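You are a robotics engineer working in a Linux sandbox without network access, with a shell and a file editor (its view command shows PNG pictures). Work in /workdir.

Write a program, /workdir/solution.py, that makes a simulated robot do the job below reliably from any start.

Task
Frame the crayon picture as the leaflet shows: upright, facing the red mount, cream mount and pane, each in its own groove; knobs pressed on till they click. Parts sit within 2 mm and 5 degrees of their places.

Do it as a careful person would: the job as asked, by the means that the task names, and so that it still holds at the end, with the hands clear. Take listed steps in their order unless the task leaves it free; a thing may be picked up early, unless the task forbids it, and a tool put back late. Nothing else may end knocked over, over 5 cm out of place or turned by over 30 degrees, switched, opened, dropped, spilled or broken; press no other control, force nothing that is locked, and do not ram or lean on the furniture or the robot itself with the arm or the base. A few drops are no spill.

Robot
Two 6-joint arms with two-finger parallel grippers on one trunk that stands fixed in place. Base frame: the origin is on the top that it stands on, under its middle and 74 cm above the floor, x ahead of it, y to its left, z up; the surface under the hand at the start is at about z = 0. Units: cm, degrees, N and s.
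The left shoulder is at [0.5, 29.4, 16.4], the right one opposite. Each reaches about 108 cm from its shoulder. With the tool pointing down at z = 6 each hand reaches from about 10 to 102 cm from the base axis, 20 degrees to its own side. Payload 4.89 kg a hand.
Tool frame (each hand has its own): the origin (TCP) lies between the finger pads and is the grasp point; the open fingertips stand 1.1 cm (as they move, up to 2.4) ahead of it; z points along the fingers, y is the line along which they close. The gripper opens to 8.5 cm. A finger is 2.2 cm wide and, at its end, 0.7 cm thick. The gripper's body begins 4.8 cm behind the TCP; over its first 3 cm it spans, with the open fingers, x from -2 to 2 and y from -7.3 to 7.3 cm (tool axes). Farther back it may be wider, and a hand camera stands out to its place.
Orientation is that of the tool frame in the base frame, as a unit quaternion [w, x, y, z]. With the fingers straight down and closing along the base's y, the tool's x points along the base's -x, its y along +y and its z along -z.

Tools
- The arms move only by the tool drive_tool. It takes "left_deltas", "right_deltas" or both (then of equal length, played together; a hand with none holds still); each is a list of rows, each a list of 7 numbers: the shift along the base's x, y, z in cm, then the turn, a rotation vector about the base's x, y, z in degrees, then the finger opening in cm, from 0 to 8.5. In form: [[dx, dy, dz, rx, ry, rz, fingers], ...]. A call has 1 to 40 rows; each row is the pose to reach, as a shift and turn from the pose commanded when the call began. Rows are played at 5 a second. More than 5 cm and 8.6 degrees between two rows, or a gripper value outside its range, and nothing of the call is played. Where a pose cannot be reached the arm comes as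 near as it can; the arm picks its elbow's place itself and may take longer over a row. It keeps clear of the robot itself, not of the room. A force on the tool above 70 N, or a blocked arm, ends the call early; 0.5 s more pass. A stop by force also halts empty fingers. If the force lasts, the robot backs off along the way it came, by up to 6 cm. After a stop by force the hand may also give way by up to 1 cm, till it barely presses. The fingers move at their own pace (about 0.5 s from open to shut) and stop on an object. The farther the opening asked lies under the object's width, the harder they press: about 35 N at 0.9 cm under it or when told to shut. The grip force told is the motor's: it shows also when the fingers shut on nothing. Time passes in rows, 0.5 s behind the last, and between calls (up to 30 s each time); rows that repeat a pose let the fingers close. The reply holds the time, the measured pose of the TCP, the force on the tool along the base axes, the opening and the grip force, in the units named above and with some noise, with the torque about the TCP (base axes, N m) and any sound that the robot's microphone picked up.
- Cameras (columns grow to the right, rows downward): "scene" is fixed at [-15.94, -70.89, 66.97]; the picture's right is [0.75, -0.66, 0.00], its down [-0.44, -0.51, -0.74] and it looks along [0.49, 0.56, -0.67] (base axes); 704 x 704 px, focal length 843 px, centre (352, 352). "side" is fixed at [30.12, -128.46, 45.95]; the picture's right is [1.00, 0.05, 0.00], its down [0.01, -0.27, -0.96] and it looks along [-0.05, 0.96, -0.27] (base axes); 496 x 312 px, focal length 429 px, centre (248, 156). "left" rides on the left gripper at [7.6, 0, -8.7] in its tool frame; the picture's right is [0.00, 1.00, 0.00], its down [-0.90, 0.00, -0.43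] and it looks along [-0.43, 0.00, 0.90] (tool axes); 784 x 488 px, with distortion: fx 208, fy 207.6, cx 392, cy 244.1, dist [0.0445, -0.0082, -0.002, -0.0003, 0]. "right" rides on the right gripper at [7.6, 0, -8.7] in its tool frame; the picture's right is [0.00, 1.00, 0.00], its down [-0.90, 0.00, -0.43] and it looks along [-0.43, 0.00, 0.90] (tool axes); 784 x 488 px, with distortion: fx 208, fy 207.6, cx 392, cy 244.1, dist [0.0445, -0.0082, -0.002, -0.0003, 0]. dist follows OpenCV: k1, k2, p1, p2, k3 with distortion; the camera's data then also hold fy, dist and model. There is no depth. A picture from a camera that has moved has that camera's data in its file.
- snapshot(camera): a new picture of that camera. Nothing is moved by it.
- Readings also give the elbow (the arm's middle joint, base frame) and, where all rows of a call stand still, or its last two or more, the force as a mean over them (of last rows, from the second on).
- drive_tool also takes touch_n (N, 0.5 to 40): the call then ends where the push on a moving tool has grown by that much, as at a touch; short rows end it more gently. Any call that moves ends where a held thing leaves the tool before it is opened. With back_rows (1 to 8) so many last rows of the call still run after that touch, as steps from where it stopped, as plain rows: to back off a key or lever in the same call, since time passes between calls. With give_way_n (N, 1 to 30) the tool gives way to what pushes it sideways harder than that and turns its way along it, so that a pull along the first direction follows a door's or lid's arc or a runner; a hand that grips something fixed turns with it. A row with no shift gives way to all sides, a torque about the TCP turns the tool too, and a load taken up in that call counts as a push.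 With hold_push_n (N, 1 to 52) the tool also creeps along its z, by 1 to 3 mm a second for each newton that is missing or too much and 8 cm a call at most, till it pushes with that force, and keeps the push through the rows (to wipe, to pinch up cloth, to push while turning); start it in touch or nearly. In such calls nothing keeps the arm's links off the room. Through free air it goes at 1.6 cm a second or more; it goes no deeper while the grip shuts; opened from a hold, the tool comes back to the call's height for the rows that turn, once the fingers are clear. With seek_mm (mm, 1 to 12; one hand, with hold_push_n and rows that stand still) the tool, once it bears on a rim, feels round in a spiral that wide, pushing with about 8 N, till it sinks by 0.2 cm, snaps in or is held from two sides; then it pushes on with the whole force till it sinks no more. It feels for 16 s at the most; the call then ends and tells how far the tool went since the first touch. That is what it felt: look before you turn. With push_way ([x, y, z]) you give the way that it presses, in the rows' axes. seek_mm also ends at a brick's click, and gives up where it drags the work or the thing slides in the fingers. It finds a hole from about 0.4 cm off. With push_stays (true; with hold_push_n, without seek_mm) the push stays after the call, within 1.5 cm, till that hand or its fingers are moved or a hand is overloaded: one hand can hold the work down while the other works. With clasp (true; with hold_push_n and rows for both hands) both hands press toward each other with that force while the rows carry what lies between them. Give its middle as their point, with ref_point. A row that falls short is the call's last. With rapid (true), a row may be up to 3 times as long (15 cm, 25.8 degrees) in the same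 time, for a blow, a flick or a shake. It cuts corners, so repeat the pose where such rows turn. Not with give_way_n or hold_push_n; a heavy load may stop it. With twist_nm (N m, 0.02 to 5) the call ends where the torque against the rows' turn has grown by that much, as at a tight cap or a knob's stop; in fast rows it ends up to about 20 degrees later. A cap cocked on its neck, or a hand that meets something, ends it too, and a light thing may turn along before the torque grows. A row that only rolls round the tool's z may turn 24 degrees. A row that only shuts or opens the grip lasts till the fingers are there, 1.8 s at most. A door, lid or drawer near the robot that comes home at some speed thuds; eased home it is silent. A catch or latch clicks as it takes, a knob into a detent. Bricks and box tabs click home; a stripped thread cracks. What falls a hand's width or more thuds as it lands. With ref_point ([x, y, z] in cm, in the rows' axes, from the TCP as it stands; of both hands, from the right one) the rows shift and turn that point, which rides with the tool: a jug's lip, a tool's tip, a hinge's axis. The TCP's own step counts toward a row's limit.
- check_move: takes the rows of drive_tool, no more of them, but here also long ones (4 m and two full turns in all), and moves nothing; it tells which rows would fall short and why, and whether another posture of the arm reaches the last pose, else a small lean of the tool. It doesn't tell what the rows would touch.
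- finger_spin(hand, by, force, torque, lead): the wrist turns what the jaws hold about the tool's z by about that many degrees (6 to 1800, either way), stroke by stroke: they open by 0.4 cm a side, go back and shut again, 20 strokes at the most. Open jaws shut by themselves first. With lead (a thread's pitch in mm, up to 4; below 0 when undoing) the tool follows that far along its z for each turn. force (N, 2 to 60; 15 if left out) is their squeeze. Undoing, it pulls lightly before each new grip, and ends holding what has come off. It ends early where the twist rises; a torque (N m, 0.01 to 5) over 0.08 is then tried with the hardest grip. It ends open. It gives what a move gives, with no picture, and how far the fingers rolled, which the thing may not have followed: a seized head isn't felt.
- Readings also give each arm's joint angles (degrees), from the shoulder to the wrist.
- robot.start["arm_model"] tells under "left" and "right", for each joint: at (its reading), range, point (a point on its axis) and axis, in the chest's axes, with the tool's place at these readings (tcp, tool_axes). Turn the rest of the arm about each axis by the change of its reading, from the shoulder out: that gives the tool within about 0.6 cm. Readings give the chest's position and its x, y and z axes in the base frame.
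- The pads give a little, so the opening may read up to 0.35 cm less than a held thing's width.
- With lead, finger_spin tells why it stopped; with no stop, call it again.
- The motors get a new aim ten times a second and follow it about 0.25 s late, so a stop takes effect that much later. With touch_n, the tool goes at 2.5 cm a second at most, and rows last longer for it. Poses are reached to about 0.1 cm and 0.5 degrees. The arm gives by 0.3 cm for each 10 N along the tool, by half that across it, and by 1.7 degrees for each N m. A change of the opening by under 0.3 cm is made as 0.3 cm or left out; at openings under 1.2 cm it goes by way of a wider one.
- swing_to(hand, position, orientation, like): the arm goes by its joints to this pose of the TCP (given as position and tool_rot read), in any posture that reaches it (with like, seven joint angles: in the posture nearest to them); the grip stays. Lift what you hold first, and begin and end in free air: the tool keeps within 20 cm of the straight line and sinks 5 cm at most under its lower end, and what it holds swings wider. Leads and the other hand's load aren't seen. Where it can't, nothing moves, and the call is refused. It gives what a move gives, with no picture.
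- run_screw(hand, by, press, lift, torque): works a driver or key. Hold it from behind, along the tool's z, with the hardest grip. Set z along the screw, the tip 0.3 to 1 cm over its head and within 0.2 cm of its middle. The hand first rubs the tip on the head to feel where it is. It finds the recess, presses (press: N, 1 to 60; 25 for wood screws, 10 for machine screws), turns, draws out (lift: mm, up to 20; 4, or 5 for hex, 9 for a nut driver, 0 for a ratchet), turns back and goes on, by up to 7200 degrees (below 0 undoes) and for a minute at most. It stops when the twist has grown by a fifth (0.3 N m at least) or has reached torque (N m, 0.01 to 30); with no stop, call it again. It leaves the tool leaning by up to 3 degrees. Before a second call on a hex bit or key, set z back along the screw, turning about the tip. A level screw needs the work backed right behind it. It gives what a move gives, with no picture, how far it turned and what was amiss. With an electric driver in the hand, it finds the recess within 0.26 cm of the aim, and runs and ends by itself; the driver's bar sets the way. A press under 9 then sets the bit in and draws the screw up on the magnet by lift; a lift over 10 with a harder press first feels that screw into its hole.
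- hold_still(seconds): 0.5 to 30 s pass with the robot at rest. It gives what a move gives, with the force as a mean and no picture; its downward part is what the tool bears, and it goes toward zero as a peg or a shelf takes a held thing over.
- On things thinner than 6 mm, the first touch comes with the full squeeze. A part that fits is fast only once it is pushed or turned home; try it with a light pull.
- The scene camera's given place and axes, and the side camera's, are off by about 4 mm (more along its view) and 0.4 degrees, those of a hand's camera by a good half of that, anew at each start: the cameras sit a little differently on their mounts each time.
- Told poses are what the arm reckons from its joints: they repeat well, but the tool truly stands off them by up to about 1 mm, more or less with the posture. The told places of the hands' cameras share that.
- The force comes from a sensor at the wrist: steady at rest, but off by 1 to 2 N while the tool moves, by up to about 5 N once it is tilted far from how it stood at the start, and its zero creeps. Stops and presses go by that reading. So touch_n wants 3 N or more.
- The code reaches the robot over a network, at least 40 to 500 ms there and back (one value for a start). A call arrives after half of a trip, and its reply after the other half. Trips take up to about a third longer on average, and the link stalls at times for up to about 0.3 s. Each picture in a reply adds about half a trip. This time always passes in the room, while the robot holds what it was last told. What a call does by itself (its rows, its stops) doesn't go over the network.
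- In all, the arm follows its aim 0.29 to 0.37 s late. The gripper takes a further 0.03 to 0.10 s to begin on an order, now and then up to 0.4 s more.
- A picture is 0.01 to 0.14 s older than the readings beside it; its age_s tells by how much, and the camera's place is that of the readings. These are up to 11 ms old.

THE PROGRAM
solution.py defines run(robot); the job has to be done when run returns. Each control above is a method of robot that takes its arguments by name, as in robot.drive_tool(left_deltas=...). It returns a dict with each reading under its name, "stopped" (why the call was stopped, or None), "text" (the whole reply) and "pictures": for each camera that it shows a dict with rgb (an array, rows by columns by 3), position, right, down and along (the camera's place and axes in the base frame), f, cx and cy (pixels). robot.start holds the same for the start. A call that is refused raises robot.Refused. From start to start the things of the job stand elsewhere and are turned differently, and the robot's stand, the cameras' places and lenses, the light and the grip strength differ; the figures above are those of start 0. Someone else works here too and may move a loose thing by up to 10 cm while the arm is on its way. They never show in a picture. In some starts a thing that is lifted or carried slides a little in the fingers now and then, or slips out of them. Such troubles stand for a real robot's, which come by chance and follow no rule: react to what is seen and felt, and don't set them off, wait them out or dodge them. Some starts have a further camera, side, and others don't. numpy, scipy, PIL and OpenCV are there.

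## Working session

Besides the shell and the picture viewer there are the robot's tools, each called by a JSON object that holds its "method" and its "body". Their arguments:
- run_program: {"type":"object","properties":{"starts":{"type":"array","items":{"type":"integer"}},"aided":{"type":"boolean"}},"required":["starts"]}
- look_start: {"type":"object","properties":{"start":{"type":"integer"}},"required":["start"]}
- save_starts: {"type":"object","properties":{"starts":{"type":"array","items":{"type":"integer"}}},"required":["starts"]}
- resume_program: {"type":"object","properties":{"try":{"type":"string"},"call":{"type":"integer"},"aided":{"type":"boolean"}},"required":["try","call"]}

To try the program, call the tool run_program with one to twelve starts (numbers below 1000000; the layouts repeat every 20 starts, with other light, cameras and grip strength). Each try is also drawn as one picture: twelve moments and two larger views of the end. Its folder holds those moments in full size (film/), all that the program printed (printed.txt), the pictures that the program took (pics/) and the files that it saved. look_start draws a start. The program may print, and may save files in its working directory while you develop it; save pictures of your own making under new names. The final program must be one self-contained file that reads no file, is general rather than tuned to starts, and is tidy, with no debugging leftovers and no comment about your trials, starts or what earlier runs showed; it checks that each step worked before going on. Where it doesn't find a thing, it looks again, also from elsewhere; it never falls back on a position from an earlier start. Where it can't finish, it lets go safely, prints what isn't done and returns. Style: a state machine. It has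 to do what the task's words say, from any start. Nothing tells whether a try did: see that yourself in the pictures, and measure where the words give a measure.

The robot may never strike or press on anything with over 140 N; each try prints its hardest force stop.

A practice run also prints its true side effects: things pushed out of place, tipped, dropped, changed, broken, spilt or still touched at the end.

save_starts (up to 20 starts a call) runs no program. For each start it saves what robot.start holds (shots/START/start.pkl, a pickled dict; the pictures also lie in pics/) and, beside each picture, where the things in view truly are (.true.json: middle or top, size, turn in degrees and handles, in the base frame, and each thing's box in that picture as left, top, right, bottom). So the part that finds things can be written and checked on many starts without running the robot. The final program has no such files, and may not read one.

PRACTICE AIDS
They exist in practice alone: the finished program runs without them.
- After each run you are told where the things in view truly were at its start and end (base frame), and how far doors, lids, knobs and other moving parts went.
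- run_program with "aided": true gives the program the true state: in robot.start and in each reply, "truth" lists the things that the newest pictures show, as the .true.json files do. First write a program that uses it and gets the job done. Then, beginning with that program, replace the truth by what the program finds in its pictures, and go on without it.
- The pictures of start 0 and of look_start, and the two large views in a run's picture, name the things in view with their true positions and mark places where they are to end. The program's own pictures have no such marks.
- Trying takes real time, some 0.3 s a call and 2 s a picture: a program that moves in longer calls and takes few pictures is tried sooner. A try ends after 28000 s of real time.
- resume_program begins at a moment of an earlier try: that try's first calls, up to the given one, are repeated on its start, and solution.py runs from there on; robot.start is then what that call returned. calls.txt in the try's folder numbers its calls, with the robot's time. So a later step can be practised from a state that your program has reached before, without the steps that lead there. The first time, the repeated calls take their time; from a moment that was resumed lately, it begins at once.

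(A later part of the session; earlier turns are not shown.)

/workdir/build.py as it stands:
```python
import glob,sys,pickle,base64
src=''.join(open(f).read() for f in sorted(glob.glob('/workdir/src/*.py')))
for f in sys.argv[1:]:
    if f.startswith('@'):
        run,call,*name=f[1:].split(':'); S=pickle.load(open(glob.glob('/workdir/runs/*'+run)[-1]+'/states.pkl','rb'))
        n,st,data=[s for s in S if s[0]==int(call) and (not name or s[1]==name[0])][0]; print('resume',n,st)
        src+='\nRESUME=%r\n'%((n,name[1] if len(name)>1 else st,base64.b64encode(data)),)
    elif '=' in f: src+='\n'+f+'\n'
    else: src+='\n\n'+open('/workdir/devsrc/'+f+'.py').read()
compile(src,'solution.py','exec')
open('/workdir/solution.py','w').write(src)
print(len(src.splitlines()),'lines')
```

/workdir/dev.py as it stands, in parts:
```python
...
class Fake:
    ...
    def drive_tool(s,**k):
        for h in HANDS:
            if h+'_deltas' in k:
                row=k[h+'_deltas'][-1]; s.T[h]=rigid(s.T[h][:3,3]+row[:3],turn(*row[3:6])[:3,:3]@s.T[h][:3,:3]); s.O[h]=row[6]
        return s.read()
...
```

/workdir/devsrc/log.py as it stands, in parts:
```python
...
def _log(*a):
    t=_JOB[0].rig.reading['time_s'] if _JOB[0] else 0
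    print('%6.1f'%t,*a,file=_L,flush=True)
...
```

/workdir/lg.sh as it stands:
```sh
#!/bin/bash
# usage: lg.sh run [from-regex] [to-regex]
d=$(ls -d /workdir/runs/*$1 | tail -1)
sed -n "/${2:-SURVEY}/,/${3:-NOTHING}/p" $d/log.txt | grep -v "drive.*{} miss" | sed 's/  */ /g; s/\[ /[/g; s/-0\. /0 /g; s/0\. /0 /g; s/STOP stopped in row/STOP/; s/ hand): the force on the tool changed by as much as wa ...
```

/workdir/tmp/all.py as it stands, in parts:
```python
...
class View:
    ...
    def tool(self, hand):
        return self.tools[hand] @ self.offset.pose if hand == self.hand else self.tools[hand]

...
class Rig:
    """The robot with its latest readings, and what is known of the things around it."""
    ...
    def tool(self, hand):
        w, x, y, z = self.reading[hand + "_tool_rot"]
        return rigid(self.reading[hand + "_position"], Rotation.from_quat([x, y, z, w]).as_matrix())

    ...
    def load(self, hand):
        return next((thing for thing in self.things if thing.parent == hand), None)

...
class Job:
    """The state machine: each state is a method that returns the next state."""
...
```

{"method": "resume_program", "body": {"try": "034_start134", "call": 164, "aided": true}}

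```text
start 134: the program ran to its end; ended at 449 s after 17 calls; force stops 0; side effects: none; picture: runs/035_start134/film.png
truly, at the start (base frame, cm): slate frame foot middle [30.1, 5.1, 1.3], turned -81.0 degrees; grooved frame post middle [38.4, -34.2, 8.8], turned -86.0 degrees; grooved frame post middle [39.0, -41.7, 8.8], turned -86.0 degrees; frame top rail middle [31.9, -27.7, 3.3], turned 4.0 degrees; mounted crayon picture middle [24.9, 38.1, 6.7], turned -90.0 degrees; red window mount middle [37.4, 38.2, 6.6], turned -90.0 degrees; cream window mount middle [18.8, 38.1, 6.6], turned -90.0 degrees; acrylic pane middle [31.1, 38.2, 6.6], turned -90.0 degrees; brass frame knob middle [26.5, -35.1, 2.7], turned -86.0 degrees; brass frame knob middle [27.0, -42.6, 2.7], turned -86.0 degrees; picture frame leaflet middle [57.1, 5.6, 13.3], turned -88.0 degrees; sheet board middle [29.0, 38.2, 0.9], turned -90.0 degrees; frame parts board middle [32.5, -35.7, 1.6], turned -86.0 degrees
truly, at the end (base frame, cm): slate frame foot middle [30.1, 5.1, 1.3], turned -81.0 degrees; grooved frame post middle [28.7, 14.0, 9.4], turned -82.0 degrees; grooved frame post middle [31.4, -3.8, 9.4], turned 98.0 degrees; frame top rail middle [31.9, -27.7, 3.3], turned 4.0 degrees; mounted crayon picture middle [31.1, 5.3, 8.7], turned -81.0 degrees; red window mount middle [30.4, 5.1, 8.7], turned -81.0 degrees; cream window mount middle [29.7, 5.1, 8.7], turned -81.0 degrees; acrylic pane middle [31.2, 38.2, 6.6], turned -90.0 degrees; brass frame knob middle [26.5, -35.1, 2.7], turned -86.0 degrees; brass frame knob middle [27.0, -42.6, 2.7], turned -86.0 degrees; picture frame leaflet middle [57.1, 5.6, 13.3], turned -88.0 degrees; sheet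 board middle [29.0, 38.2, 0.9], turned -90.0 degrees; frame parts board middle [32.5, -35.7, 1.6], turned -86.0 degrees
Not done: the pane is not put in; the rail is not put in; the knob is not put in; the knob is not put in
mounted 5 clicks 0
```

```bash
cd /workdir && W=200 ./lg.sh 035_start134 CARRY PLAN;  python3 build.py log stop STOP_AT=5 @034_start132:151:carry
```

```text
 396.6 == CARRY cream mount left call 164 cpu 2
 402.4 fit#2 foot [0] 0.80 moved [-0.03 -0.08 0 0 0 -0.09]
 402.4 fit#5 board [0] 0.92 moved [-0.04 0.05 0 0 0 -0.01]
 420.5 == ALIGN cream mount left call 167 cpu 14
 420.5 fit#8 foot [1, 2] 0.85 moved [-0.09 0.03 0.03 0 0 -0.06]
 420.5 fit#11 cream mount [1, 2] 0.61 moved [0 -0.01 0.1 0.13 0.59 -0.53]
 420.5 fit#14 cream mount [1, 2] 0.61 moved [-0.49 -0.01 -0.4 0.11 0.63 -0.54]
 420.5 fit#17 cream mount [1, 2] 0.81 moved [0.05 0.01 -0.05 0.78 -0.61 -1.32]
 420.5 joint#18 [1, 2] foot 0.85 [-0.02 0.01 0 0 0 0.03] | cream mount 0.81 [-0.03 0 -0.08 0.04 0.09 0.02] | post 0.71 [0 -0.01 0 0.03 -0.01 -0.04] | post 0.75 [0.01 0 0.01 -0.02 -0.03 0.06] off [-0.0
 424.4 drive left {'touch_n': 6} rel [-0.03 0 16.96 0.01 -0.02 0.15] F [0.5 0.9 0.3] open 0.17 
 424.4 fit#21 foot [3, 4] 0.84 moved [0 -0.01 0.03 0 0 -0.05]
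 424.4 fit#24 cream mount [3, 4] 0.81 moved [0.02 0 -0.01 -0.02 -0.18 -0.03]
 424.4 fit#27 cream mount [3, 4] 0.66 moved [-0.04 -0.03 -0.02 -0.08 0.11 -0.08]
 424.4 fit#30 cream mount [3, 4] 0.81 moved [0 0 0 0 -0.01 0.01]
 424.4 joint#31 [3, 4] foot 0.84 [0.01 0 -0.02 0 0 0.03] | cream mount 0.80 [-0.01 0 -0.02 0.03 0.07 0.03] | post 0.75 [0 -0.01 0 0.03 -0.01 -0.05] | post 0.77 [0 0 0 0 -0.02 0.03] off [-0.06 -0.09 -0
 432.1 drive left {'touch_n': 3} rel [0.04 -0.01 12.8 0 -0.14 0.09] F [0.3 1. 0.8] open 0.17 
 432.1 == INSERT cream mount left call 173 cpu 19
 436.3 drive left {'touch_n': 4} rel [0.07 0.07 11.6 0 -0.14 0.09] F [0.4 1.1 0.4] open 0.17 
 442.4 drive left {'touch_n': 4} rel [0.04 0.03 3.87 0 -0.14 0.09] F [0.9 0.7 0.5] open 0.17 
 444.1 drive left {'touch_n': 4} rel [0.04 0.01 3.61 0 -0.14 0.09] F [0.9 1. 0.7] open 0.17 
 444.1 == RELEASE cream mount left call 176 cpu 19
 444.1 fit#33 foot [5] 0.84 moved [0.03 -0.03 0 0 0 -0.08]
 448.8 == VERIFY cream mount left call 179 cpu 20
 448.8 fit#36 foot [6, 7] 0.84 moved [-0.03 0.03 -0.02 0 0 0.1 ]
 448.8 fit#38 cream mount [6, 7] 0.71 moved [0 -0.03 0 0.17 0 -0.21]
 448.8 fit#40 cream mount [6, 7] 0.69 moved [0.03 0.03 -0.02 0.35 0.39 -0.19]
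 448.8 fit#42 cream mount [6, 7] 0.68 moved [-0.02 0.07 0.05 0.9 0.26 -0.19]
 448.8 misfit cream mount [0 -0.03 0 0.17 0 -0.21]
resume 151 carry
2485 lines
```

{"method": "resume_program", "body": {"try": "034_start132", "call": 151, "aided": true}}

```text
start 132: the program ran to its end; ended at 444 s after 19 calls; force stops 0; side effects: none; picture: runs/036_start132/film.png
truly, at the start (base frame, cm): slate frame foot middle [31.5, 8.0, 1.3], turned 67.0 degrees; grooved frame post middle [44.5, -28.7, 8.8], turned -86.0 degrees; grooved frame post middle [44.9, -36.2, 8.8], turned -86.0 degrees; frame top rail middle [38.0, -22.1, 3.3], turned 4.0 degrees; mounted crayon picture middle [28.2, 40.3, 6.7], turned -90.0 degrees; red window mount middle [40.7, 40.2, 6.6], turned -90.0 degrees; cream window mount middle [22.1, 40.3, 6.6], turned -90.0 degrees; acrylic pane middle [34.4, 40.3, 6.6], turned -90.0 degrees; brass frame knob middle [32.5, -29.5, 2.7], turned -86.0 degrees; brass frame knob middle [33.0, -36.9, 2.7], turned -86.0 degrees; picture frame leaflet middle [61.4, 9.0, 13.3], turned -88.0 degrees; frame parts board middle [38.5, -30.1, 1.6], turned -86.0 degrees; sheet board middle [32.3, 40.3, 0.9], turned -90.0 degrees
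truly, at the end (base frame, cm): slate frame foot middle [31.5, 8.0, 1.3], turned 67.0 degrees; grooved frame post middle [35.0, 16.3, 9.4], turned -113.0 degrees; grooved frame post middle [28.0, -0.3, 9.4], turned 67.0 degrees; frame top rail middle [38.0, -22.1, 3.3], turned 4.0 degrees; mounted crayon picture middle [32.5, 7.6, 8.7], turned -113.0 degrees; red window mount middle [31.9, 7.8, 8.7], turned -113.0 degrees; cream window mount middle [31.2, 8.1, 8.7], turned -113.0 degrees; acrylic pane middle [34.4, 40.3, 6.6], turned -90.0 degrees; brass frame knob middle [32.5, -29.5, 2.7], turned -86.0 degrees; brass frame knob middle [33.0, -36.9, 2.7], turned -86.0 degrees; picture frame leaflet middle [61.4, 9.0, 13.3], turned -88.0 degrees; sheet board middle [32.3, 40.3, 0.9], turned -90.0 degrees; frame parts board middle [38.5, -30.1, 1.6], turned -86.0 degrees
Not done: the pane is not put in; the rail is not put in; the knob is not put in; the knob is not put in
mounted 5 clicks 0
```

```bash
cd /workdir && W=200 ./lg.sh 036_start132 CARRY PLAN
```

```text
 399.7 == CARRY cream mount left call 151 cpu 2
 405.0 fit#2 board [0] 0.91 moved [-0.01 -0.03 0 0 0 -0.08]
 411.9 == ALIGN cream mount left call 154 cpu 4
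 411.9 fit#5 foot [1, 2] 0.84 moved [-0.12 -0.04 -0.01 0 0 -0.03]
 411.9 fit#8 cream mount [1, 2] 0.53 moved [0.09 -0.01 -0.08 0.13 -0.22 -0.34]
 411.9 fit#11 cream mount [1, 2] 0.45 moved [0.15 0 -0.1 0.07 -0.09 -0.15]
 411.9 fit#14 cream mount [1, 2] 0.66 moved [0.07 0 0.01 0.85 0.53 -1.66]
 411.9 joint#15 [1, 2] foot 0.84 [0.02 -0.01 -0.02 0 0 0.09] | cream mount 0.66 [-0.03 0.01 0 -0.03 -0.1 0 ] | post 0.68 [0.01 0 0 -0.01 0.01 0.08] | post 0.76 [0.01 -0.02 0 0.02 0.03 -0.04] off [0.05
 416.9 drive left {'touch_n': 6} rel [-0.02 -0.04 17.07 -0.39 -0.13 -0.21] F [-0.6 0.2 -0.4] open 0.17 
 416.9 fit#18 foot [3, 4] 0.84 moved [0.03 0 0.01 0 0 -0.07]
 416.9 fit#21 cream mount [3, 4] 0.66 moved [0.04 -0.02 0 0.08 0.18 0.03]
 416.9 fit#24 cream mount [3, 4] 0.56 moved [-0.03 -0.02 -0.01 0.04 0.31 -0.09]
 416.9 fit#27 cream mount [3, 4] 0.66 moved [0 -0.02 0 0.07 -0.01 0.08]
 416.9 joint#28 [3, 4] foot 0.84 [0.02 -0.03 -0.03 0 0 0.11] | cream mount 0.66 [-0.06 0 0.04 0 -0.11 0.03] | post 0.68 [0 0 0 0 -0.01 0.06] | post 0.75 [0 0.02 0 0.02 0.03 0.15] off [0.1 0.16 -0.09 0
 426.5 drive left {'touch_n': 3} rel [0.02 0.06 12.75 0.01 0.12 0.03] F [-1. 1.2 0.1] open 0.17 
 426.5 == INSERT cream mount left call 162 cpu 9
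 430.6 drive left {'touch_n': 4} rel [0.01 0 11.59 0.01 0.12 0.03] F [-0.7 0.4 0.3] open 0.17 
 436.3 drive left {'touch_n': 4} rel [0.03 -0.02 4.51 0.01 0.12 0.03] F [-0.9 0.8 0.2] open 0.17 
 438.1 drive left {'touch_n': 4} rel [0.04 -0.03 4.18 0.01 0.12 0.03] F [-0.6 0.7 0.2] open 0.17 
 438.1 == RELEASE cream mount left call 165 cpu 9
 438.1 fit#30 foot [5] 0.84 moved [-0.13 0.13 0.01 0 0 -0.04]
 443.2 == VERIFY cream mount left call 168 cpu 10
 443.2 fit#33 foot [6, 7] 0.84 moved [0.1 -0.09 -0.01 0 0 -0.09]
 443.2 fit#35 cream mount [6, 7] 0.88 moved [0 -0.04 -0.02 -0.07 0.06 0.11]
 443.2 fit#37 cream mount [6, 7] 0.88 moved [0.01 -0.05 -0.14 -0.13 0.1 0.13]
 443.2 fit#39 cream mount [6, 7] 0.71 moved [0.02 -0.06 -0.01 -0.01 0.12 0.12]
 443.2 misfit cream mount [0 -0.04 -0.02 -0.07 0.06 0.11]
```

```bash
cd /workdir && cat devsrc/x2.py; echo ------; cat devsrc/xp.py | head -70; cat src/e_arm.py; ls runs | tr '\n' ' '
```

```text
def run(robot):
    x=X(robot); rig=x.rig; A,B='left','right'; rig.grips={A:4.0,B:0}
    def tr(cam=B,save=None):
        r=robot.snapshot(camera=cam)
        if save: cv2.imwrite('x_%02d.png'%x.n,np.asarray(r['pictures'][cam]['rgb'])[...,::-1]); x.n+=1
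        return [t for t in r['truth'] if 'pane' in t['name']][0]
    rig.lift(A,3); rig.lift(B,3); L=17.05; side=1; a0=86; w=4.5; press=0.17; lb=20; fb=8
    for (th1,a1,gam,psi) in [(22,50,22,18),(30,55,22,18),(25,62,15,12),(15,50,15,12)]:
        t=tr(); P=flat(*t['centre'],t['yaw']); d=P[:3,0]
        if abs(t['centre'][1]-30.5)>1.2:
            T=hand_pose((*(P[:2,3]-5*d[:2]),2.0+fingertip(w)),t['yaw']-90); rig.straight(A,shift(z=0.6)@T); rig.lower(A,1,0.15,4); T=rig.tool(A)
            k=31-t['centre'][1]
            rig.drive(A,[T]*3+[shift(*-d*v)@T for v in np.linspace(0,k,8)],hold_push_n=5); rig.lift(A,3)
            t=tr(); P=flat(*t['centre'],t['yaw']); d=P[:3,0]
        E=P[:3,3]-d*L/2; H=P[:3,3]+d*L/2; E[2]=H[2]=1.8
        rig.grips[A]=w; e=np.cross(UP,d)
        def at(th,beta,adv,g=0,p=-8,corner=-1.1,depth=0):
            """sheet frame: x inward, y along edge, z normal"""
            S=rigid(H,np.c_[d,e,UP])@turn(y=th)@shift(adv-L)
            T0=edge_pose(np.zeros(3),np.array([1.,0,0]),90-beta,w,side)@shift(z=depth)
            return S@shift(y=corner)@turn(z=-p)@turn(x=-g)@shift(y=-corner)@T0
        rig.straight(A,shift(z=0.7)@at(0,4,-0.5))
        TB=hand_pose(H-0.5*d+UP*(0.2+1.1*np.sin(np.radians(lb)))-d*1.1*np.cos(np.radians(lb)),t['yaw'],lb)@shift(z=-fingertip(0))
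        rig.straight(B,shift(z=0.6)@TB); rig.lower(B,1.5,0.15,4); rig.lower(A,1.5,0.12,4)
        rig.drive(B,[rig.tool(B)]*4,hold_push_n=fb,push_way=[0,0,-1],push_stays=True)
        T=rig.tool(A); tip=carry(T,(0,-side*w/2,fingertip(w)))
        H[2]=tip[2]-press
        def legs(keys):
            out=[]
            for (k0,_),(k1,n) in zip(keys,keys[1:]): out+=[at(*(np.array(k0)+(np.array(k1)-np.array(k0))*f)) for f in np.arange(1,n+1)/n]
            return out
        K=[((0,4,-0.5,0,-8,-1.1,0),0),((0,4,0.3,0,-8,-1.1,0),6),((3,7,0.55,0,-8,-1.1,0),6),((8,22,0.75,gam,-8,-1.1,0),8),((10,22,0.8,gam,psi,-1.1,0),8)]
        r=rig.drive(A,legs(K)); t0=tr(B,1); F0=rig.force(A)
        dep=2.2*np.sin(np.radians(gam))-0.15
        K=[((10,22,1.1,gam,psi,1.1,dep),0),((12,22,1.2,0,0,1.1,dep),8),((th1,th1+90-a1,1.5,0,0,1.1,dep),10)]
        r=rig.drive(A,legs(K))
        t1=tr(B,1); F1=rig.force(A); T=rig.tool(A)
        r2=rig.drive(A,[T@shift(z=v) for v in np.linspace(0.3,2.2,8)]); F2=rig.force(A)
        t2=tr(B,1)
        rig.lift(B,3)
        th=np.radians(a1); u=-d*np.cos(th)+UP*np.sin(th)
        Hn=H+1.3*d
        G=edge_pose(Hn+u*(L-2.6),d,a1,0,side)
        r3=rig.straight(A,G,0.7); rig.set_grip(A,1.2); rig.set_grip(A,0); F3=rig.force(A); o=rig.opening(A); rig.lift(A,2)
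        t3=tr(B,1); c=carry(inverse(rig.tool(A)),t3['centre'])
        mv=lambda q:'%.1f'%((np.array(q['centre'])-t['centre'])@d-L/2*(1-np.sqrt(1-((q['foot_top_z'][1]-2)/L)**2)))
        print((th1,a1,gam,psi),'walk',t0['foot_top_z'][1],mv(t0),'%.1f'%(F0@d),'rolled',t1['foot_top_z'][1],mv(t1),F1,'adv',t2['foot_top_z'][1],mv(t2),F2,'held',o,'centre in tool',c,'depth %.1f'%(2.4+L/2-c[2]),r,r2,r3)
        if o>0.1:
            rig.lift(A,-1.9); rig.set_grip(A,w)
            rig.straight(A,at(5,45,1.5,0,0,0,2),1.0); rig.straight(A,at(5,45,-2,0,0))
        rig.set_grip(A,w); rig.lift(A,3)
------
np.set_printoptions(precision=2,suppress=True,linewidth=200)
class X:
    def __init__(s,robot):
        s.r=robot
        if 'arm_model' not in robot.start: robot.start['arm_model']={'left':{'point':[[6,42,0]]},'right':{'point':[[6,-42,0]]}}
        s.rig=Rig(robot); s.n=0
    def truth(s,name,cam='left',save=None):
        r=s.r.snapshot(camera=cam)
        if save: cv2.imwrite('x_%02d_%s.png'%(s.n,save),np.asarray(r['pictures'][cam]['rgb'])[...,::-1]); s.n+=1
        T=[t for t in r['truth'] if name in t['name']]
        print('  truth',save or '',[(t['centre'],t['yaw'],t['tilt'],t['foot_top_z']) for t in T])
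        return T[0] if T else None
    def say(s,what,h,r=None):
        g=s.rig; print(what,'t %.1f'%g.reading['time_s'],split_pose(g.tool(h)),'F',g.force(h),'open %.2f'%g.opening(h),str(r)[:70] if r else '',[l for l in g.reading['text'].split('\n') if l.startswith('heard')] or '')
def edge_pose(P,d,pitch,opening,side):
    a=np.radians(pitch); z=np.cos(a)*d-np.sin(a)*UP; y=np.sin(a)*d+np.cos(a)*UP
    return rigid(P+opening/2*y-fingertip(opening)*z,np.c_[np.cross(side*y,z),side*y,z])


# --------------------------------------------------------------------------
# The arms' bulk, to keep them off the room, each other and themselves
# --------------------------------------------------------------------------

UPPER_ARM, FOREARM, WRIST_OFFSET, WRIST_LINK, WRIST_TO_TCP = 42.5, 39.2, 13.4, 10.0, 24.2
PALM = np.vstack([np.c_[grid((-1, 0, 1), (-2, 0, 2), -5.8), np.full(9, 1.0)],
                  [(0, 0, -11, 4.4), (8.0, 0, -10.3, 3.0), (5.0, 0, -12.5, 2.0)]])


def beads(start, end, radius, count):
    """Spheres (x, y, z, radius) strung from start to end."""
    return np.c_[np.linspace(start, end, count), np.full(count, radius)]


TRUNK = np.vstack([beads((0, 0, 4), (0, 0, 14), 7.5, 3), beads((0, 0, 16), (-16, 0, 72), 4.5, 14)])


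def hand_spheres(opening):
    """The gripper and its camera in the tool frame, without the finger pads."""
    half, tip = opening / 2, fingertip(opening)
    spheres = [beads((0, 0, -8.6), (0, 0, -17), 4.4, 4), [(8.0, 0, -10.3, 3.0), (5.0, 0, -12.5, 2.0)]]
    for side in (-1, 1):
        spheres += [beads((0, side * (half + 1.1), tip - 4.6), (0, side * 5.0, -6.5), 2.0, 3)]
    return np.vstack(spheres)


def pad_spheres(opening):
    half, tip, sides = opening / 2, fingertip(opening), np.array([-1, 1])
    layers = [(grid((-1.1, 1.1), np.r_[sides * half, sides * (half + 0.7)], tip), 0),
              (grid((-0.75, 0, 0.75), sides * (half + 0.35), tip - np.linspace(0.35, 3.4, 6)), 0.35),
              (grid((-0.5, 0.5), sides * (half + 0.9), tip - 2.7), 0.6)]
    return np.vstack([np.c_[points, np.full(len(points), radius)] for points, radius in layers])


def place_spheres(pose, spheres):
    return np.c_[carry(pose, spheres[:, :3]), spheres[:, 3]]


def sphere_gap(first, second):
    distance = np.linalg.norm(first[:, None, :3] - second[None, :, :3], axis=-1)
    return float((distance - first[:, None, 3] - second[None, :, 3]).min())


def box_gap(spheres, pose, boxes):
    boxes = np.array(boxes)
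    local = carry(inverse(pose), spheres[:, :3])[:, None]
    beyond = np.maximum(boxes[None, :, 0] - local, local - boxes[None, :, 1])
    distance = np.linalg.norm(np.maximum(beyond, 0), axis=-1) + np.minimum(beyond.max(-1), 0)
    return float((distance - spheres[:, None, 3]).min())


class Posture:
    """Where an arm's links are, elbow up, when its tool has a given pose."""

    def __init__(self, shoulder, tool, opening):
        side, axis = np.sign(shoulder[1]), tool[:3, 2]
        wrist = tool[:3, 3] - WRIST_TO_TCP * axis
        out = (wrist - shoulder)[:2]
        span = np.linalg.norm(out)
        heading = np.arctan2(out[1], out[0]) + side * np.arcsin(min(WRIST_OFFSET / span, 1))
        ahead = np.array([np.cos(heading), np.sin(heading), 0])
        inward = side * np.array([ahead[1], -ahead[0], 0])
        link = side * np.cross(inward, axis)
        square = np.linalg.norm(link)
        link /= max(square, 1e-6)
        knuckle = wrist - WRIST_LINK * link
        far, high = (knuckle - shoulder) @ ahead, knuckle[2] - shoulder[2]
        stretch = np.hypot(far, high)
        bend = (UPPER_ARM ** 2 + stretch ** 2 - FOREARM ** 2) / (2 * UPPER_ARM * stretch)
        rise = np.arctan2(high, far) + np.arccos(np.clip(bend, -1, 1))
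        elbow = shoulder + UPPER_ARM * (np.cos(rise) * ahead + np.sin(rise) * UP)

        self.heading = side * np.degrees(heading)
        self.roll = np.degrees(np.arctan2(link @ tool[:3, 1], -link @ tool[:3, 0]))
        self.reached = (span > WRIST_OFFSET + 3 and 16 < stretch < UPPER_ARM + FOREARM - 2
                        and square > 0.35 and abs(self.roll) < 172 and np.degrees(rise) < 175)
        self.root = np.vstack([beads(shoulder - 14 * UP, shoulder + 1 * UP, 6.8, 4),
                               beads(shoulder + 4 * inward, shoulder + 15.8 * inward, 6.2, 4),
                               beads(shoulder + 13.8 * inward, elbow + 13.8 * inward, 5.2, 12)])
        self.middle = np.vstack([beads(elbow + 2 * inward, elbow + 15 * inward, 6.0, 4),
                                 beads(elbow + 0.7 * inward, knuckle - 12.7 * inward, 4.3, 12),
                                 beads(knuckle - 14 * inward, knuckle, 4.3, 5)])
        self.end = np.vstack([beads(knuckle - link, wrist + link, 4.3, 4),
                              beads(wrist - 2 * axis, wrist + 6 * axis, 4.3, 3),
                              place_spheres(tool, hand_spheres(opening))])
        self.pads = place_spheres(tool, pad_spheres(opening))
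        self.spheres = np.vstack([self.root, self.middle, self.end])

    def own_gap(self):
        return min(sphere_gap(np.vstack([self.end, self.pads]), self.root),
                   sphere_gap(self.end[7:], self.middle[:16]))
002_start0 003_start20 004_start0 005_start13 006_start21 006_start24 006_start27 006_start29 006_start36 007_start21 008_start21 009_start21 010_start21 011_start21 012_start21 013_start21 014_start40 014_start42 014_start43 014_start45 015_start101 015_start21 015_start40 015_start42 016_start102 016_start103 016_start104 016_start105 016_start106 016_start107 016_start110 016_start111 017_start21 018_start21 019_start21 020_start21 021_start21 022_start21 023_start21 024_start21 025_start21 026_start103 026_start107 026_start21 026_start43 027_start103 027_start107 027_start43 027_start48 028_start103 028_start122 028_start127 028_start128 028_start132 028_start134 029_start134 030_start128 031_start128 032_start128 033_start128 034_start132 034_start134 035_start134 036_start132 
```

```bash
cd /workdir && cat > devsrc/drop.py <<'E'
DROP_PARTS=()   # indices of parts to drop once, at a random fraction of the carry
_drive0=Rig.drive; _CARRYING=[False]; _DROPPED=set(); FRACTION=None
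_carry0=Job.carry
def _carry(self):
    _CARRYING[0]=True
    try: return _carry0(self)
    finally: _CARRYING[0]=False
Job.carry=_carry
def _dropping(self,hand,poses,grip=None,**o):
    j=_JOB[0]; k=len(j.frame.parts) if j.frame else -1
    if _CARRYING[0] and k in DROP_PARTS and k not in _DROPPED and self.load(hand) and len(poses)>6:
        _DROPPED.add(k)
        f=FRACTION or np.random.default_rng(int(abs(j.frame.foot.pose[0,3])*1000)+k).uniform(0,1)
        d=np.r_[0,np.cumsum([np.linalg.norm((a-b)[:2,3])+0.25 for a,b in zip(poses,poses[1:])])]
        n=int(np.clip(np.searchsorted(d,f*d[-1]),2,len(poses)-1))
        if n>30: _drive0(self,hand,poses[:n-8]); poses=poses[n-8:]; n=8
        rows=self.rows(hand,poses[:n+2],self.tool(hand))
        for r in rows[n-1:]: r[6]=j.width+1.5
        self.reading=self.robot.drive_tool(**{hand+'_deltas':rows})
        _log('  INDUCED DROP',j.part.name,'%.2f'%f,(poses[n-1]@j.part.pose)[:3,3])
        return 'dropped'
    return _drive0(self,hand,poses,grip,**o)
Rig.drive=_dropping
E
python3 build.py log drop 'DROP_PARTS=(0,1,6,7,8)'
```

```text
2503 lines
```

{"method": "run_program", "body": {"starts": [200,205,209], "aided": true}}

```text
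start 200: the program ran to its end; ended at 2176 s after 726 calls; force stops 0; side effects: none; picture: runs/037_start200/film.png
truly, at the start (base frame, cm): slate frame foot middle [29.9, -5.3, 1.3], turned -180.0 degrees; grooved frame post middle [35.1, -35.0, 8.8], turned -84.0 degrees; grooved frame post middle [35.9, -42.5, 8.8], turned -84.0 degrees; frame top rail middle [28.3, -28.7, 3.3], turned 6.0 degrees; mounted crayon picture middle [23.2, 19.8, 6.7], turned -98.0 degrees; red window mount middle [35.6, 18.1, 6.6], turned -98.0 degrees; cream window mount middle [17.1, 20.6, 6.6], turned -98.0 degrees; acrylic pane middle [29.4, 19.0, 6.6], turned -98.0 degrees; brass frame knob middle [23.1, -36.3, 2.7], turned -84.0 degrees; brass frame knob middle [23.9, -43.8, 2.7], turned -84.0 degrees; picture frame leaflet middle [57.1, -6.3, 13.3], turned -89.0 degrees; frame parts board middle [29.2, -36.7, 1.6], turned -84.0 degrees; sheet board middle [27.3, 19.2, 0.9], turned -98.0 degrees
truly, at the end (base frame, cm): slate frame foot middle [29.9, -5.3, 1.3], turned -180.0 degrees; grooved frame post middle [39.0, -5.2, 9.4], turned -179.0 degrees; grooved frame post middle [20.9, -5.4, 9.4], turned 1.0 degrees; frame top rail middle [29.9, -5.3, 15.7], turned 0.0 degrees; mounted crayon picture middle [29.9, -6.3, 8.7], turned -179.0 degrees; red window mount middle [29.9, -5.6, 8.7], turned -179.0 degrees; cream window mount middle [29.9, -4.9, 8.7], turned -179.0 degrees; acrylic pane middle [29.9, -4.3, 8.7], turned -179.0 degrees; brass frame knob middle [20.6, -5.4, 17.3], turned 49.0 degrees; brass frame knob middle [39.3, -5.2, 17.3], turned -88.0 degrees; frame parts board middle [29.3, -36.7, 1.6], turned -84.0 degrees;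 picture frame leaflet middle [57.1, -6.3, 13.3], turned -89.0 degrees
carry: the right arm did not arrive (dropped)
carry: the board is not where it was
carry: the right arm did not arrive (dropped)
carry: the right arm did not arrive (dropped)
carry: the right arm did not arrive (dropped)
carry: the right arm did not arrive (dropped)
examine: the knob is not where it was
The picture is framed.
mounted 9 clicks 2

start 205: the program ran to its end; ended at 2039 s after 461 calls; force stops 0; side effects: none; picture: runs/037_start205/film.png
truly, at the start (base frame, cm): slate frame foot middle [27.4, -3.4, 1.3], turned -99.0 degrees; grooved frame post middle [40.4, -33.1, 8.8], turned -96.0 degrees; grooved frame post middle [39.6, -40.5, 8.8], turned -96.0 degrees; frame top rail middle [35.1, -25.5, 3.3], turned -6.0 degrees; mounted crayon picture middle [30.6, 33.8, 6.7], turned -98.0 degrees; red window mount middle [42.9, 32.1, 6.6], turned -98.0 degrees; cream window mount middle [24.5, 34.7, 6.6], turned -98.0 degrees; acrylic pane middle [36.7, 33.0, 6.6], turned -98.0 degrees; brass frame knob middle [28.4, -31.8, 2.7], turned -96.0 degrees; brass frame knob middle [27.6, -39.3, 2.7], turned -96.0 degrees; picture frame leaflet middle [62.5, -2.5, 13.3], turned -90.0 degrees; sheet board middle [34.6, 33.3, 0.9], turned -98.0 degrees; frame parts board middle [34.3, -33.4, 1.6], turned -96.0 degrees
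truly, at the end (base frame, cm): slate frame foot middle [27.4, -3.4, 1.3], turned -99.0 degrees; grooved frame post middle [40.4, -33.1, 8.8], turned -96.0 degrees; grooved frame post middle [30.5, -40.0, 2.8], turned -103.0 degrees; frame top rail middle [35.1, -25.5, 3.3], turned -6.0 degrees; mounted crayon picture middle [30.6, 33.8, 6.7], turned -98.0 degrees; red window mount middle [42.9, 32.1, 6.6], turned -98.0 degrees; cream window mount middle [24.5, 34.7, 6.6], turned -98.0 degrees; acrylic pane middle [36.7, 33.0, 6.6], turned -98.0 degrees; brass frame knob middle [28.4, -31.8, 2.7], turned -96.0 degrees; brass frame knob middle [27.4, -39.2, 2.7], turned -95.0 degrees; sheet board middle [34.6, 33.3, 0.9], turned -98.0 degrees; frame parts board middle [34.3, -33.4, 1.6], turned -96.0 degrees
carry: the right arm did not arrive (dropped)
grasp: the fingers did not get the post
plan: there is no clear grasp for the post
grasp: the fingers did not get the post
plan: there is no clear grasp for the post
plan: there is no clear grasp for the post
grasp: the fingers did not get the post
plan: there is no clear grasp for the post
grasp: the fingers did not get the post
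plan: there is no clear grasp for the post
plan: there is no clear grasp for the post
grasp: the fingers did not get the post
grasp: the fingers did not get the post
plan: there is no clear grasp for the post
Not done: the post is not put in; the post is not put in; the picture is not put in; the red mount is not put in; the cream mount is not put in; the pane is not put in; the rail is not put in; the knob is not put in; the knob is not put in
mounted 0 clicks 0

start 209: the program ran to its end; ended at 1914 s after 459 calls; force stops 0; side effects: none; picture: runs/037_start209/film.png
truly, at the start (base frame, cm): slate frame foot middle [32.3, -8.6, 1.3], turned -174.0 degrees; grooved frame post middle [41.6, -44.1, 8.8], turned -92.0 degrees; grooved frame post middle [41.4, -51.6, 8.8], turned -92.0 degrees; frame top rail middle [35.9, -36.9, 3.3], turned -2.0 degrees; mounted crayon picture middle [28.4, 18.7, 6.7], turned -98.0 degrees; red window mount middle [40.8, 17.0, 6.6], turned -98.0 degrees; cream window mount middle [22.4, 19.5, 6.6], turned -98.0 degrees; acrylic pane middle [34.6, 17.8, 6.6], turned -98.0 degrees; brass frame knob middle [29.6, -43.7, 2.7], turned -92.0 degrees; brass frame knob middle [29.4, -51.2, 2.7], turned -92.0 degrees; picture frame leaflet middle [61.8, -4.9, 13.3], turned -88.0 degrees; sheet board middle [32.5, 18.1, 0.9], turned -98.0 degrees
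truly, at the end (base frame, cm): slate frame foot middle [32.3, -8.6, 1.3], turned -174.0 degrees; grooved frame post middle [41.6, -44.1, 8.8], turned -92.0 degrees; grooved frame post middle [31.5, -16.6, 1.8], turned -92.0 degrees; frame top rail middle [35.9, -36.9, 3.3], turned -2.0 degrees; mounted crayon picture middle [28.4, 18.7, 6.7], turned -98.0 degrees; red window mount middle [40.8, 17.0, 6.6], turned -98.0 degrees; cream window mount middle [22.4, 19.5, 6.6], turned -98.0 degrees; acrylic pane middle [34.6, 17.8, 6.6], turned -98.0 degrees; brass frame knob middle [29.7, -43.8, 2.7], turned -92.0 degrees; brass frame knob middle [29.4, -51.2, 2.7], turned -92.0 degrees; frame parts board middle [35.6, -44.9, 1.6], turned -92.0 degrees; sheet board middle [32.5, 18.1, 0.9], turned -98.0 degrees
carry: the right arm did not arrive (dropped)
approach: the post is not where it was
approach: the fingers met something at the post
approach: the fingers met something at the post
approach: the fingers met something at the post
approach: the fingers met something at the post
approach: the fingers met something at the post
approach: the fingers met something at the post
approach: the fingers met something at the post
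approach: the fingers met something at the post
approach: the fingers met something at the post
approach: the fingers met something at the post
Not done: the post is not put in; the post is not put in; the picture is not put in; the red mount is not put in; the cream mount is not put in; the pane is not put in; the rail is not put in; the knob is not put in; the knob is not put in
mounted 0 clicks 0
```

```bash
cd /workdir; cat > sm.sh <<'E'
#!/bin/bash
# summary of troubles and recoveries
for r in "$@"; do echo "#### $r"; d=$(ls -d /workdir/runs/*$r | tail -1)
grep -E "INDUCED|TROUBLE|FOUND|== (SET_DOWN|HAND_OVER|SLIDE|SCOOP|PRY|EXAMINE|UNLOAD|PRESS rail)|direct False|Traceback|Error" $d/log.txt | sed 's/  */ /g; s/\[ /[/g; s/-0\. /0 /g; s/ 0\. / 0 /g' | cut -c1-${W:-200}; done
E
chmod +x sm.sh; ./sm.sh 037_start200 037_start205 037_start209
```

```text
#### 037_start200
 129.0 INDUCED DROP post 0.83 [23.76 -12.59 10.08]
 129.0 !! TROUBLE the right arm did not arrive (dropped)
 245.3 FOUND post [26.46 -8.93 4.39] z axis [0.22 0.98 0 ] y axis [0. 0 -1.] [([35.1, -35.0, 8.8], -84.0, 0), ([26.7, -7.7, 4.4], -13.0, 90)]
 308.2 !! TROUBLE the board is not where it was
 344.5 == EXAMINE post left call 114 cpu 192
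 496.4 INDUCED DROP post 0.08 [35.13 -34.06 8.33]
 496.4 !! TROUBLE the right arm did not arrive (dropped)
 610.8 FOUND post [35.06 -35.04 7.5 ] z axis [0 0 1.] y axis [1. 0.08 0 ] [([35.0, -35.0, 8.8], -85.0, 0), ([20.9, -5.4, 9.4], 0.0, 0)]
 986.7 INDUCED DROP rail 0.30 [28.73 -23.89 8.81]
 986.7 !! TROUBLE the right arm did not arrive (dropped)
1098.3 FOUND rail [28.52 -26.38 3.8 ] z axis [0 0 1.] y axis [0.11 -0.99 0 ] [([28.5, -26.4, 3.9], 6.0, 0)]
1358.8 INDUCED DROP knob 0.34 [29.47 -29.83 11.06]
1358.8 !! TROUBLE the right arm did not arrive (dropped)
1472.4 FOUND knob [28.65 -31.43 2.75] z axis [0.02 0.02 1. ] y axis [0. 1. -0.02] [([23.1, -36.3, 2.7], -84.0, 0), ([28.6, -31.4, 2.7], -89.0, 0)]
1567.4 INDUCED DROP knob 0.31 [22.41 -27.03 10.08]
1567.4 !! TROUBLE the right arm did not arrive (dropped)
1685.9 FOUND knob [25.73 -29.08 2.72] z axis [-0.01 0.04 -1. ] y axis [0. -1. -0.04] [([25.7, -29.1, 2.7], -84.0, 180), ([39.2, -5.2, 17.3], -88.0, 0)]
1685.9 plan right knob grasp [-0.8 -1.38 -0.75 116.91 -67.5 -120. ] open 4.6 direct False
1727.2 == EXAMINE knob right call 597 cpu 789
1758.3 == SET_DOWN knob right call 605 cpu 813
1899.0 FOUND knob [35.39 -18.09 1.1 ] z axis [0.02 1. -0.05] y axis [0 0.05 1. ] [([35.4, -18.1, 1.1], 179.0, 90), ([39.2, -5.2, 17.3], -88.0, 0)]
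1899.0 plan right knob grasp [0. 1.63 1.29 -75. 0 -90. ] open 4.6 direct False
1930.1 == EXAMINE knob right call 648 cpu 872
1959.6 !! TROUBLE the knob is not where it was
1978.1 == SET_DOWN knob right call 661 cpu 886
2093.3 FOUND knob [40.36 -17.97 0.91] z axis [0. 0.02 1. ] y axis [0 1. -0.02] [([40.3, -18.0, 0.9], 48.0, 0), ([39.2, -5.2, 17.3], -88.0, 0)]
#### 037_start205
 138.5 INDUCED DROP post 0.51 [33.52 -27.87 16.84]
 138.5 !! TROUBLE the right arm did not arrive (dropped)
 265.4 FOUND post [30.74 -38.62 2.94] z axis [-0.12 -0.99 0 ] y axis [0.24 -0.03 -0.97] [([40.4, -33.1, 8.8], -96.0, 0), ([30.4, -40.1, 2.8], -150.0, 90)]
 265.4 plan left post grasp [0 -2.42 11.6 90. 0 -90. ] open 4.4 direct False
 322.0 !! TROUBLE the fingers did not get the post
 431.7 FOUND post [31.02 -38.72 2.22] z axis [-0.11 -0.99 0 ] y axis [0.59 -0.07 -0.81] [([40.4, -33.1, 8.8], -96.0, 0), ([30.5, -40.1, 2.8], -103.0, 90)]
 431.7 !! TROUBLE there is no clear grasp for the post
 566.6 FOUND post [30.6 -38.53 2.7 ] z axis [-0.11 -0.99 0 ] y axis [0.04 0 -1. ] [([40.4, -33.1, 8.8], -96.0, 0), ([30.5, -40.1, 2.8], -103.0, 90)]
 566.6 plan right post grasp [0 -2.33 12.23 75. 0 -90. ] open 4.4 direct False
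 627.0 !! TROUBLE the fingers did not get the post
 738.3 FOUND post [31.01 -38.79 1.93] z axis [-0.12 -0.99 0 ] y axis [0.16 -0.02 -0.99] [([40.4, -33.1, 8.8], -96.0, 0), ([30.4, -40.1, 2.8], -103.0, 90)]
 738.3 !! TROUBLE there is no clear grasp for the post
 872.9 FOUND post [30.78 -38.81 1.77] z axis [-0.12 -0.99 0 ] y axis [-0.15 0.02 0.99] [([40.4, -33.1, 8.8], -96.0, 0), ([30.4, -40.1, 2.8], -103.0, 90)]
 872.9 !! TROUBLE there is no clear grasp for the post
1004.8 FOUND post [30.86 -38.55 2.23] z axis [-0.12 -0.99 0 ] y axis [0.17 -0.02 -0.99] [([40.4, -33.1, 8.8], -96.0, 0), ([30.4, -40.1, 2.8], -103.0, 90)]
1004.8 plan left post grasp [0 -2.42 11.6 90. 0 -90. ] open 4.4 direct False
1056.9 !! TROUBLE the fingers did not get the post
1161.3 FOUND post [30.82 -38.76 2.06] z axis [0.11 0.99 -0.01] y axis [-0.31 0.05 0.95] [([40.4, -33.1, 8.8], -96.0, 0), ([30.4, -40.1, 2.8], -103.0, 90)]
1161.3 !! TROUBLE there is no clear grasp for the post
1292.2 FOUND post [30.61 -38.83 2.56] z axis [-0.12 -0.99 0 ] y axis [0.07 -0.01 -1. ] [([40.4, -33.1, 8.8], -96.0, 0), ([30.4, -40.1, 2.8], -103.0, 90)]
1292.2 plan left post grasp [0 -2.42 11.6 90. 0 -90. ] open 4.4 direct False
1345.1 !! TROUBLE the fingers did not get the post
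1450.1 FOUND post [31.03 -39.05 2.55] z axis [-0.12 -0.99 0 ] y axis [-0.42 0.06 0.9 ] [([40.4, -33.1, 8.8], -96.0, 0), ([30.3, -40.1, 2.8], -103.0, 90)]
1450.1 !! TROUBLE there is no clear grasp for the post
1581.9 FOUND post [30.27 -38.81 2.1 ] z axis [0.12 0.99 0 ] y axis [0.93 -0.12 0.35] [([40.4, -33.1, 8.8], -96.0, 0), ([30.3, -40.1, 2.8], -103.0, 90)]
1581.9 !! TROUBLE there is no clear grasp for the post
1719.8 FOUND post [30.72 -38.75 2.11] z axis [-0.12 -0.99 0 ] y axis [0.08 -0.01 -1. ] [([40.4, -33.1, 8.8], -96.0, 0), ([30.3, -40.1, 2.8], -103.0, 90)]
1719.8 plan left post grasp [0 -2.42 11.6 90. 0 -90. ] open 4.4 direct False
1766.8 !! TROUBLE the fingers did not get the post
1863.0 FOUND post [30.86 -38.71 2.53] z axis [-0.15 -0.99 -0.03] y axis [0.32 -0.02 -0.95] [([40.4, -33.1, 8.8], -96.0, 0), ([30.3, -40.0, 2.8], -103.0, 90)]
1863.0 plan left post grasp [0 -2.42 4. 90. 0 -90. ] open 4.4 direct False
1913.3 !! TROUBLE the fingers did not get the post
2020.0 FOUND post [30.54 -38.59 1.96] z axis [-0.12 -0.99 0.01] y axis [0.9 -0.11 0.42] [([40.4, -33.1, 8.8], -96.0, 0), ([30.5, -40.0, 2.8], -103.0, 90)]
2020.0 !! TROUBLE there is no clear grasp for the post
2020.0 == UNLOAD post left call 459 cpu 1492
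#### 037_start209
 133.5 INDUCED DROP post 0.47 [33.68 -33.77 17.31]
 133.5 !! TROUBLE the right arm did not arrive (dropped)
 245.7 FOUND post [25.17 -43.32 3.59] z axis [-0.92 -0.38 0 ] y axis [0. 0 1.] [([41.6, -44.1, 8.8], -92.0, 0), ([24.0, -43.8, 3.6], -68.0, 90)]
 245.7 plan right post grasp [0. 1.33 8.52 -110. 0 90. ] open 4.4 direct False
 292.2 == EXAMINE post right call 90 cpu 178
 312.2 == SET_DOWN post right call 97 cpu 203
 463.0 FOUND post [39.07 -21.14 1.83] z axis [-1. 0 0.] y axis [0. 0 1.] [([41.6, -44.1, 8.8], -92.0, 0), ([37.8, -21.1, 1.8], -90.0, 90)]
 495.3 !! TROUBLE the post is not where it was
 611.2 FOUND post [32.81 -16.66 1.78] z axis [-1. 0.04 0 ] y axis [0. 0 1.] [([41.6, -44.1, 8.8], -92.0, 0), ([31.5, -16.6, 1.8], -92.0, 90)]
 648.9 !! TROUBLE the fingers met something at the post
 751.2 FOUND post [32.83 -16.66 1.77] z axis [-1. 0.04 0 ] y axis [0. 0 1.] [([41.6, -44.1, 8.8], -92.0, 0), ([31.5, -16.6, 1.8], -92.0, 90)]
 787.5 !! TROUBLE the fingers met something at the post
 898.4 FOUND post [32.78 -16.68 1.8 ] z axis [-1. 0.04 0 ] y axis [0 0 1.] [([41.6, -44.1, 8.8], -92.0, 0), ([31.5, -16.6, 1.8], -92.0, 90)]
 931.9 !! TROUBLE the fingers met something at the post
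1043.6 FOUND post [32.82 -16.67 1.8 ] z axis [-1. 0.04 0 ] y axis [0. 0.01 1. ] [([41.6, -44.1, 8.8], -92.0, 0), ([31.5, -16.6, 1.8], -92.0, 90)]
1074.3 !! TROUBLE the fingers met something at the post
1189.5 FOUND post [32.79 -16.68 1.8 ] z axis [-1. 0.04 0 ] y axis [0. 0 1.] [([41.6, -44.1, 8.8], -92.0, 0), ([31.5, -16.6, 1.8], -92.0, 90)]
1227.6 !! TROUBLE the fingers met something at the post
1336.6 FOUND post [32.81 -16.63 1.82] z axis [-1. 0.04 0 ] y axis [0 -0.02 1. ] [([41.6, -44.1, 8.8], -92.0, 0), ([31.5, -16.6, 1.8], -92.0, 90)]
1374.0 !! TROUBLE the fingers met something at the post
1481.5 FOUND post [32.82 -16.66 1.79] z axis [-1. 0.04 0 ] y axis [0. 0 1.] [([41.6, -44.1, 8.8], -92.0, 0), ([31.5, -16.6, 1.8], -92.0, 90)]
1519.2 !! TROUBLE the fingers met something at the post
1627.0 FOUND post [32.79 -16.67 1.77] z axis [-1. 0.04 0 ] y axis [0 0 1.] [([41.6, -44.1, 8.8], -92.0, 0), ([31.5, -16.6, 1.8], -92.0, 90)]
1656.2 !! TROUBLE the fingers met something at the post
1758.2 FOUND post [32.81 -16.68 1.81] z axis [-1. 0.04 0 ] y axis [0. 0 1.] [([41.6, -44.1, 8.8], -92.0, 0), ([31.5, -16.6, 1.8], -92.0, 90)]
1783.3 !! TROUBLE the fingers met something at the post
1879.4 FOUND post [32.78 -16.68 1.8 ] z axis [-1. 0.04 0 ] y axis [0 0 1.] [([41.6, -44.1, 8.8], -92.0, 0), ([31.5, -16.6, 1.8], -92.0, 90)]
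1902.1 !! TROUBLE the fingers met something at the post
1902.1 == UNLOAD post right call 455 cpu 1474
```

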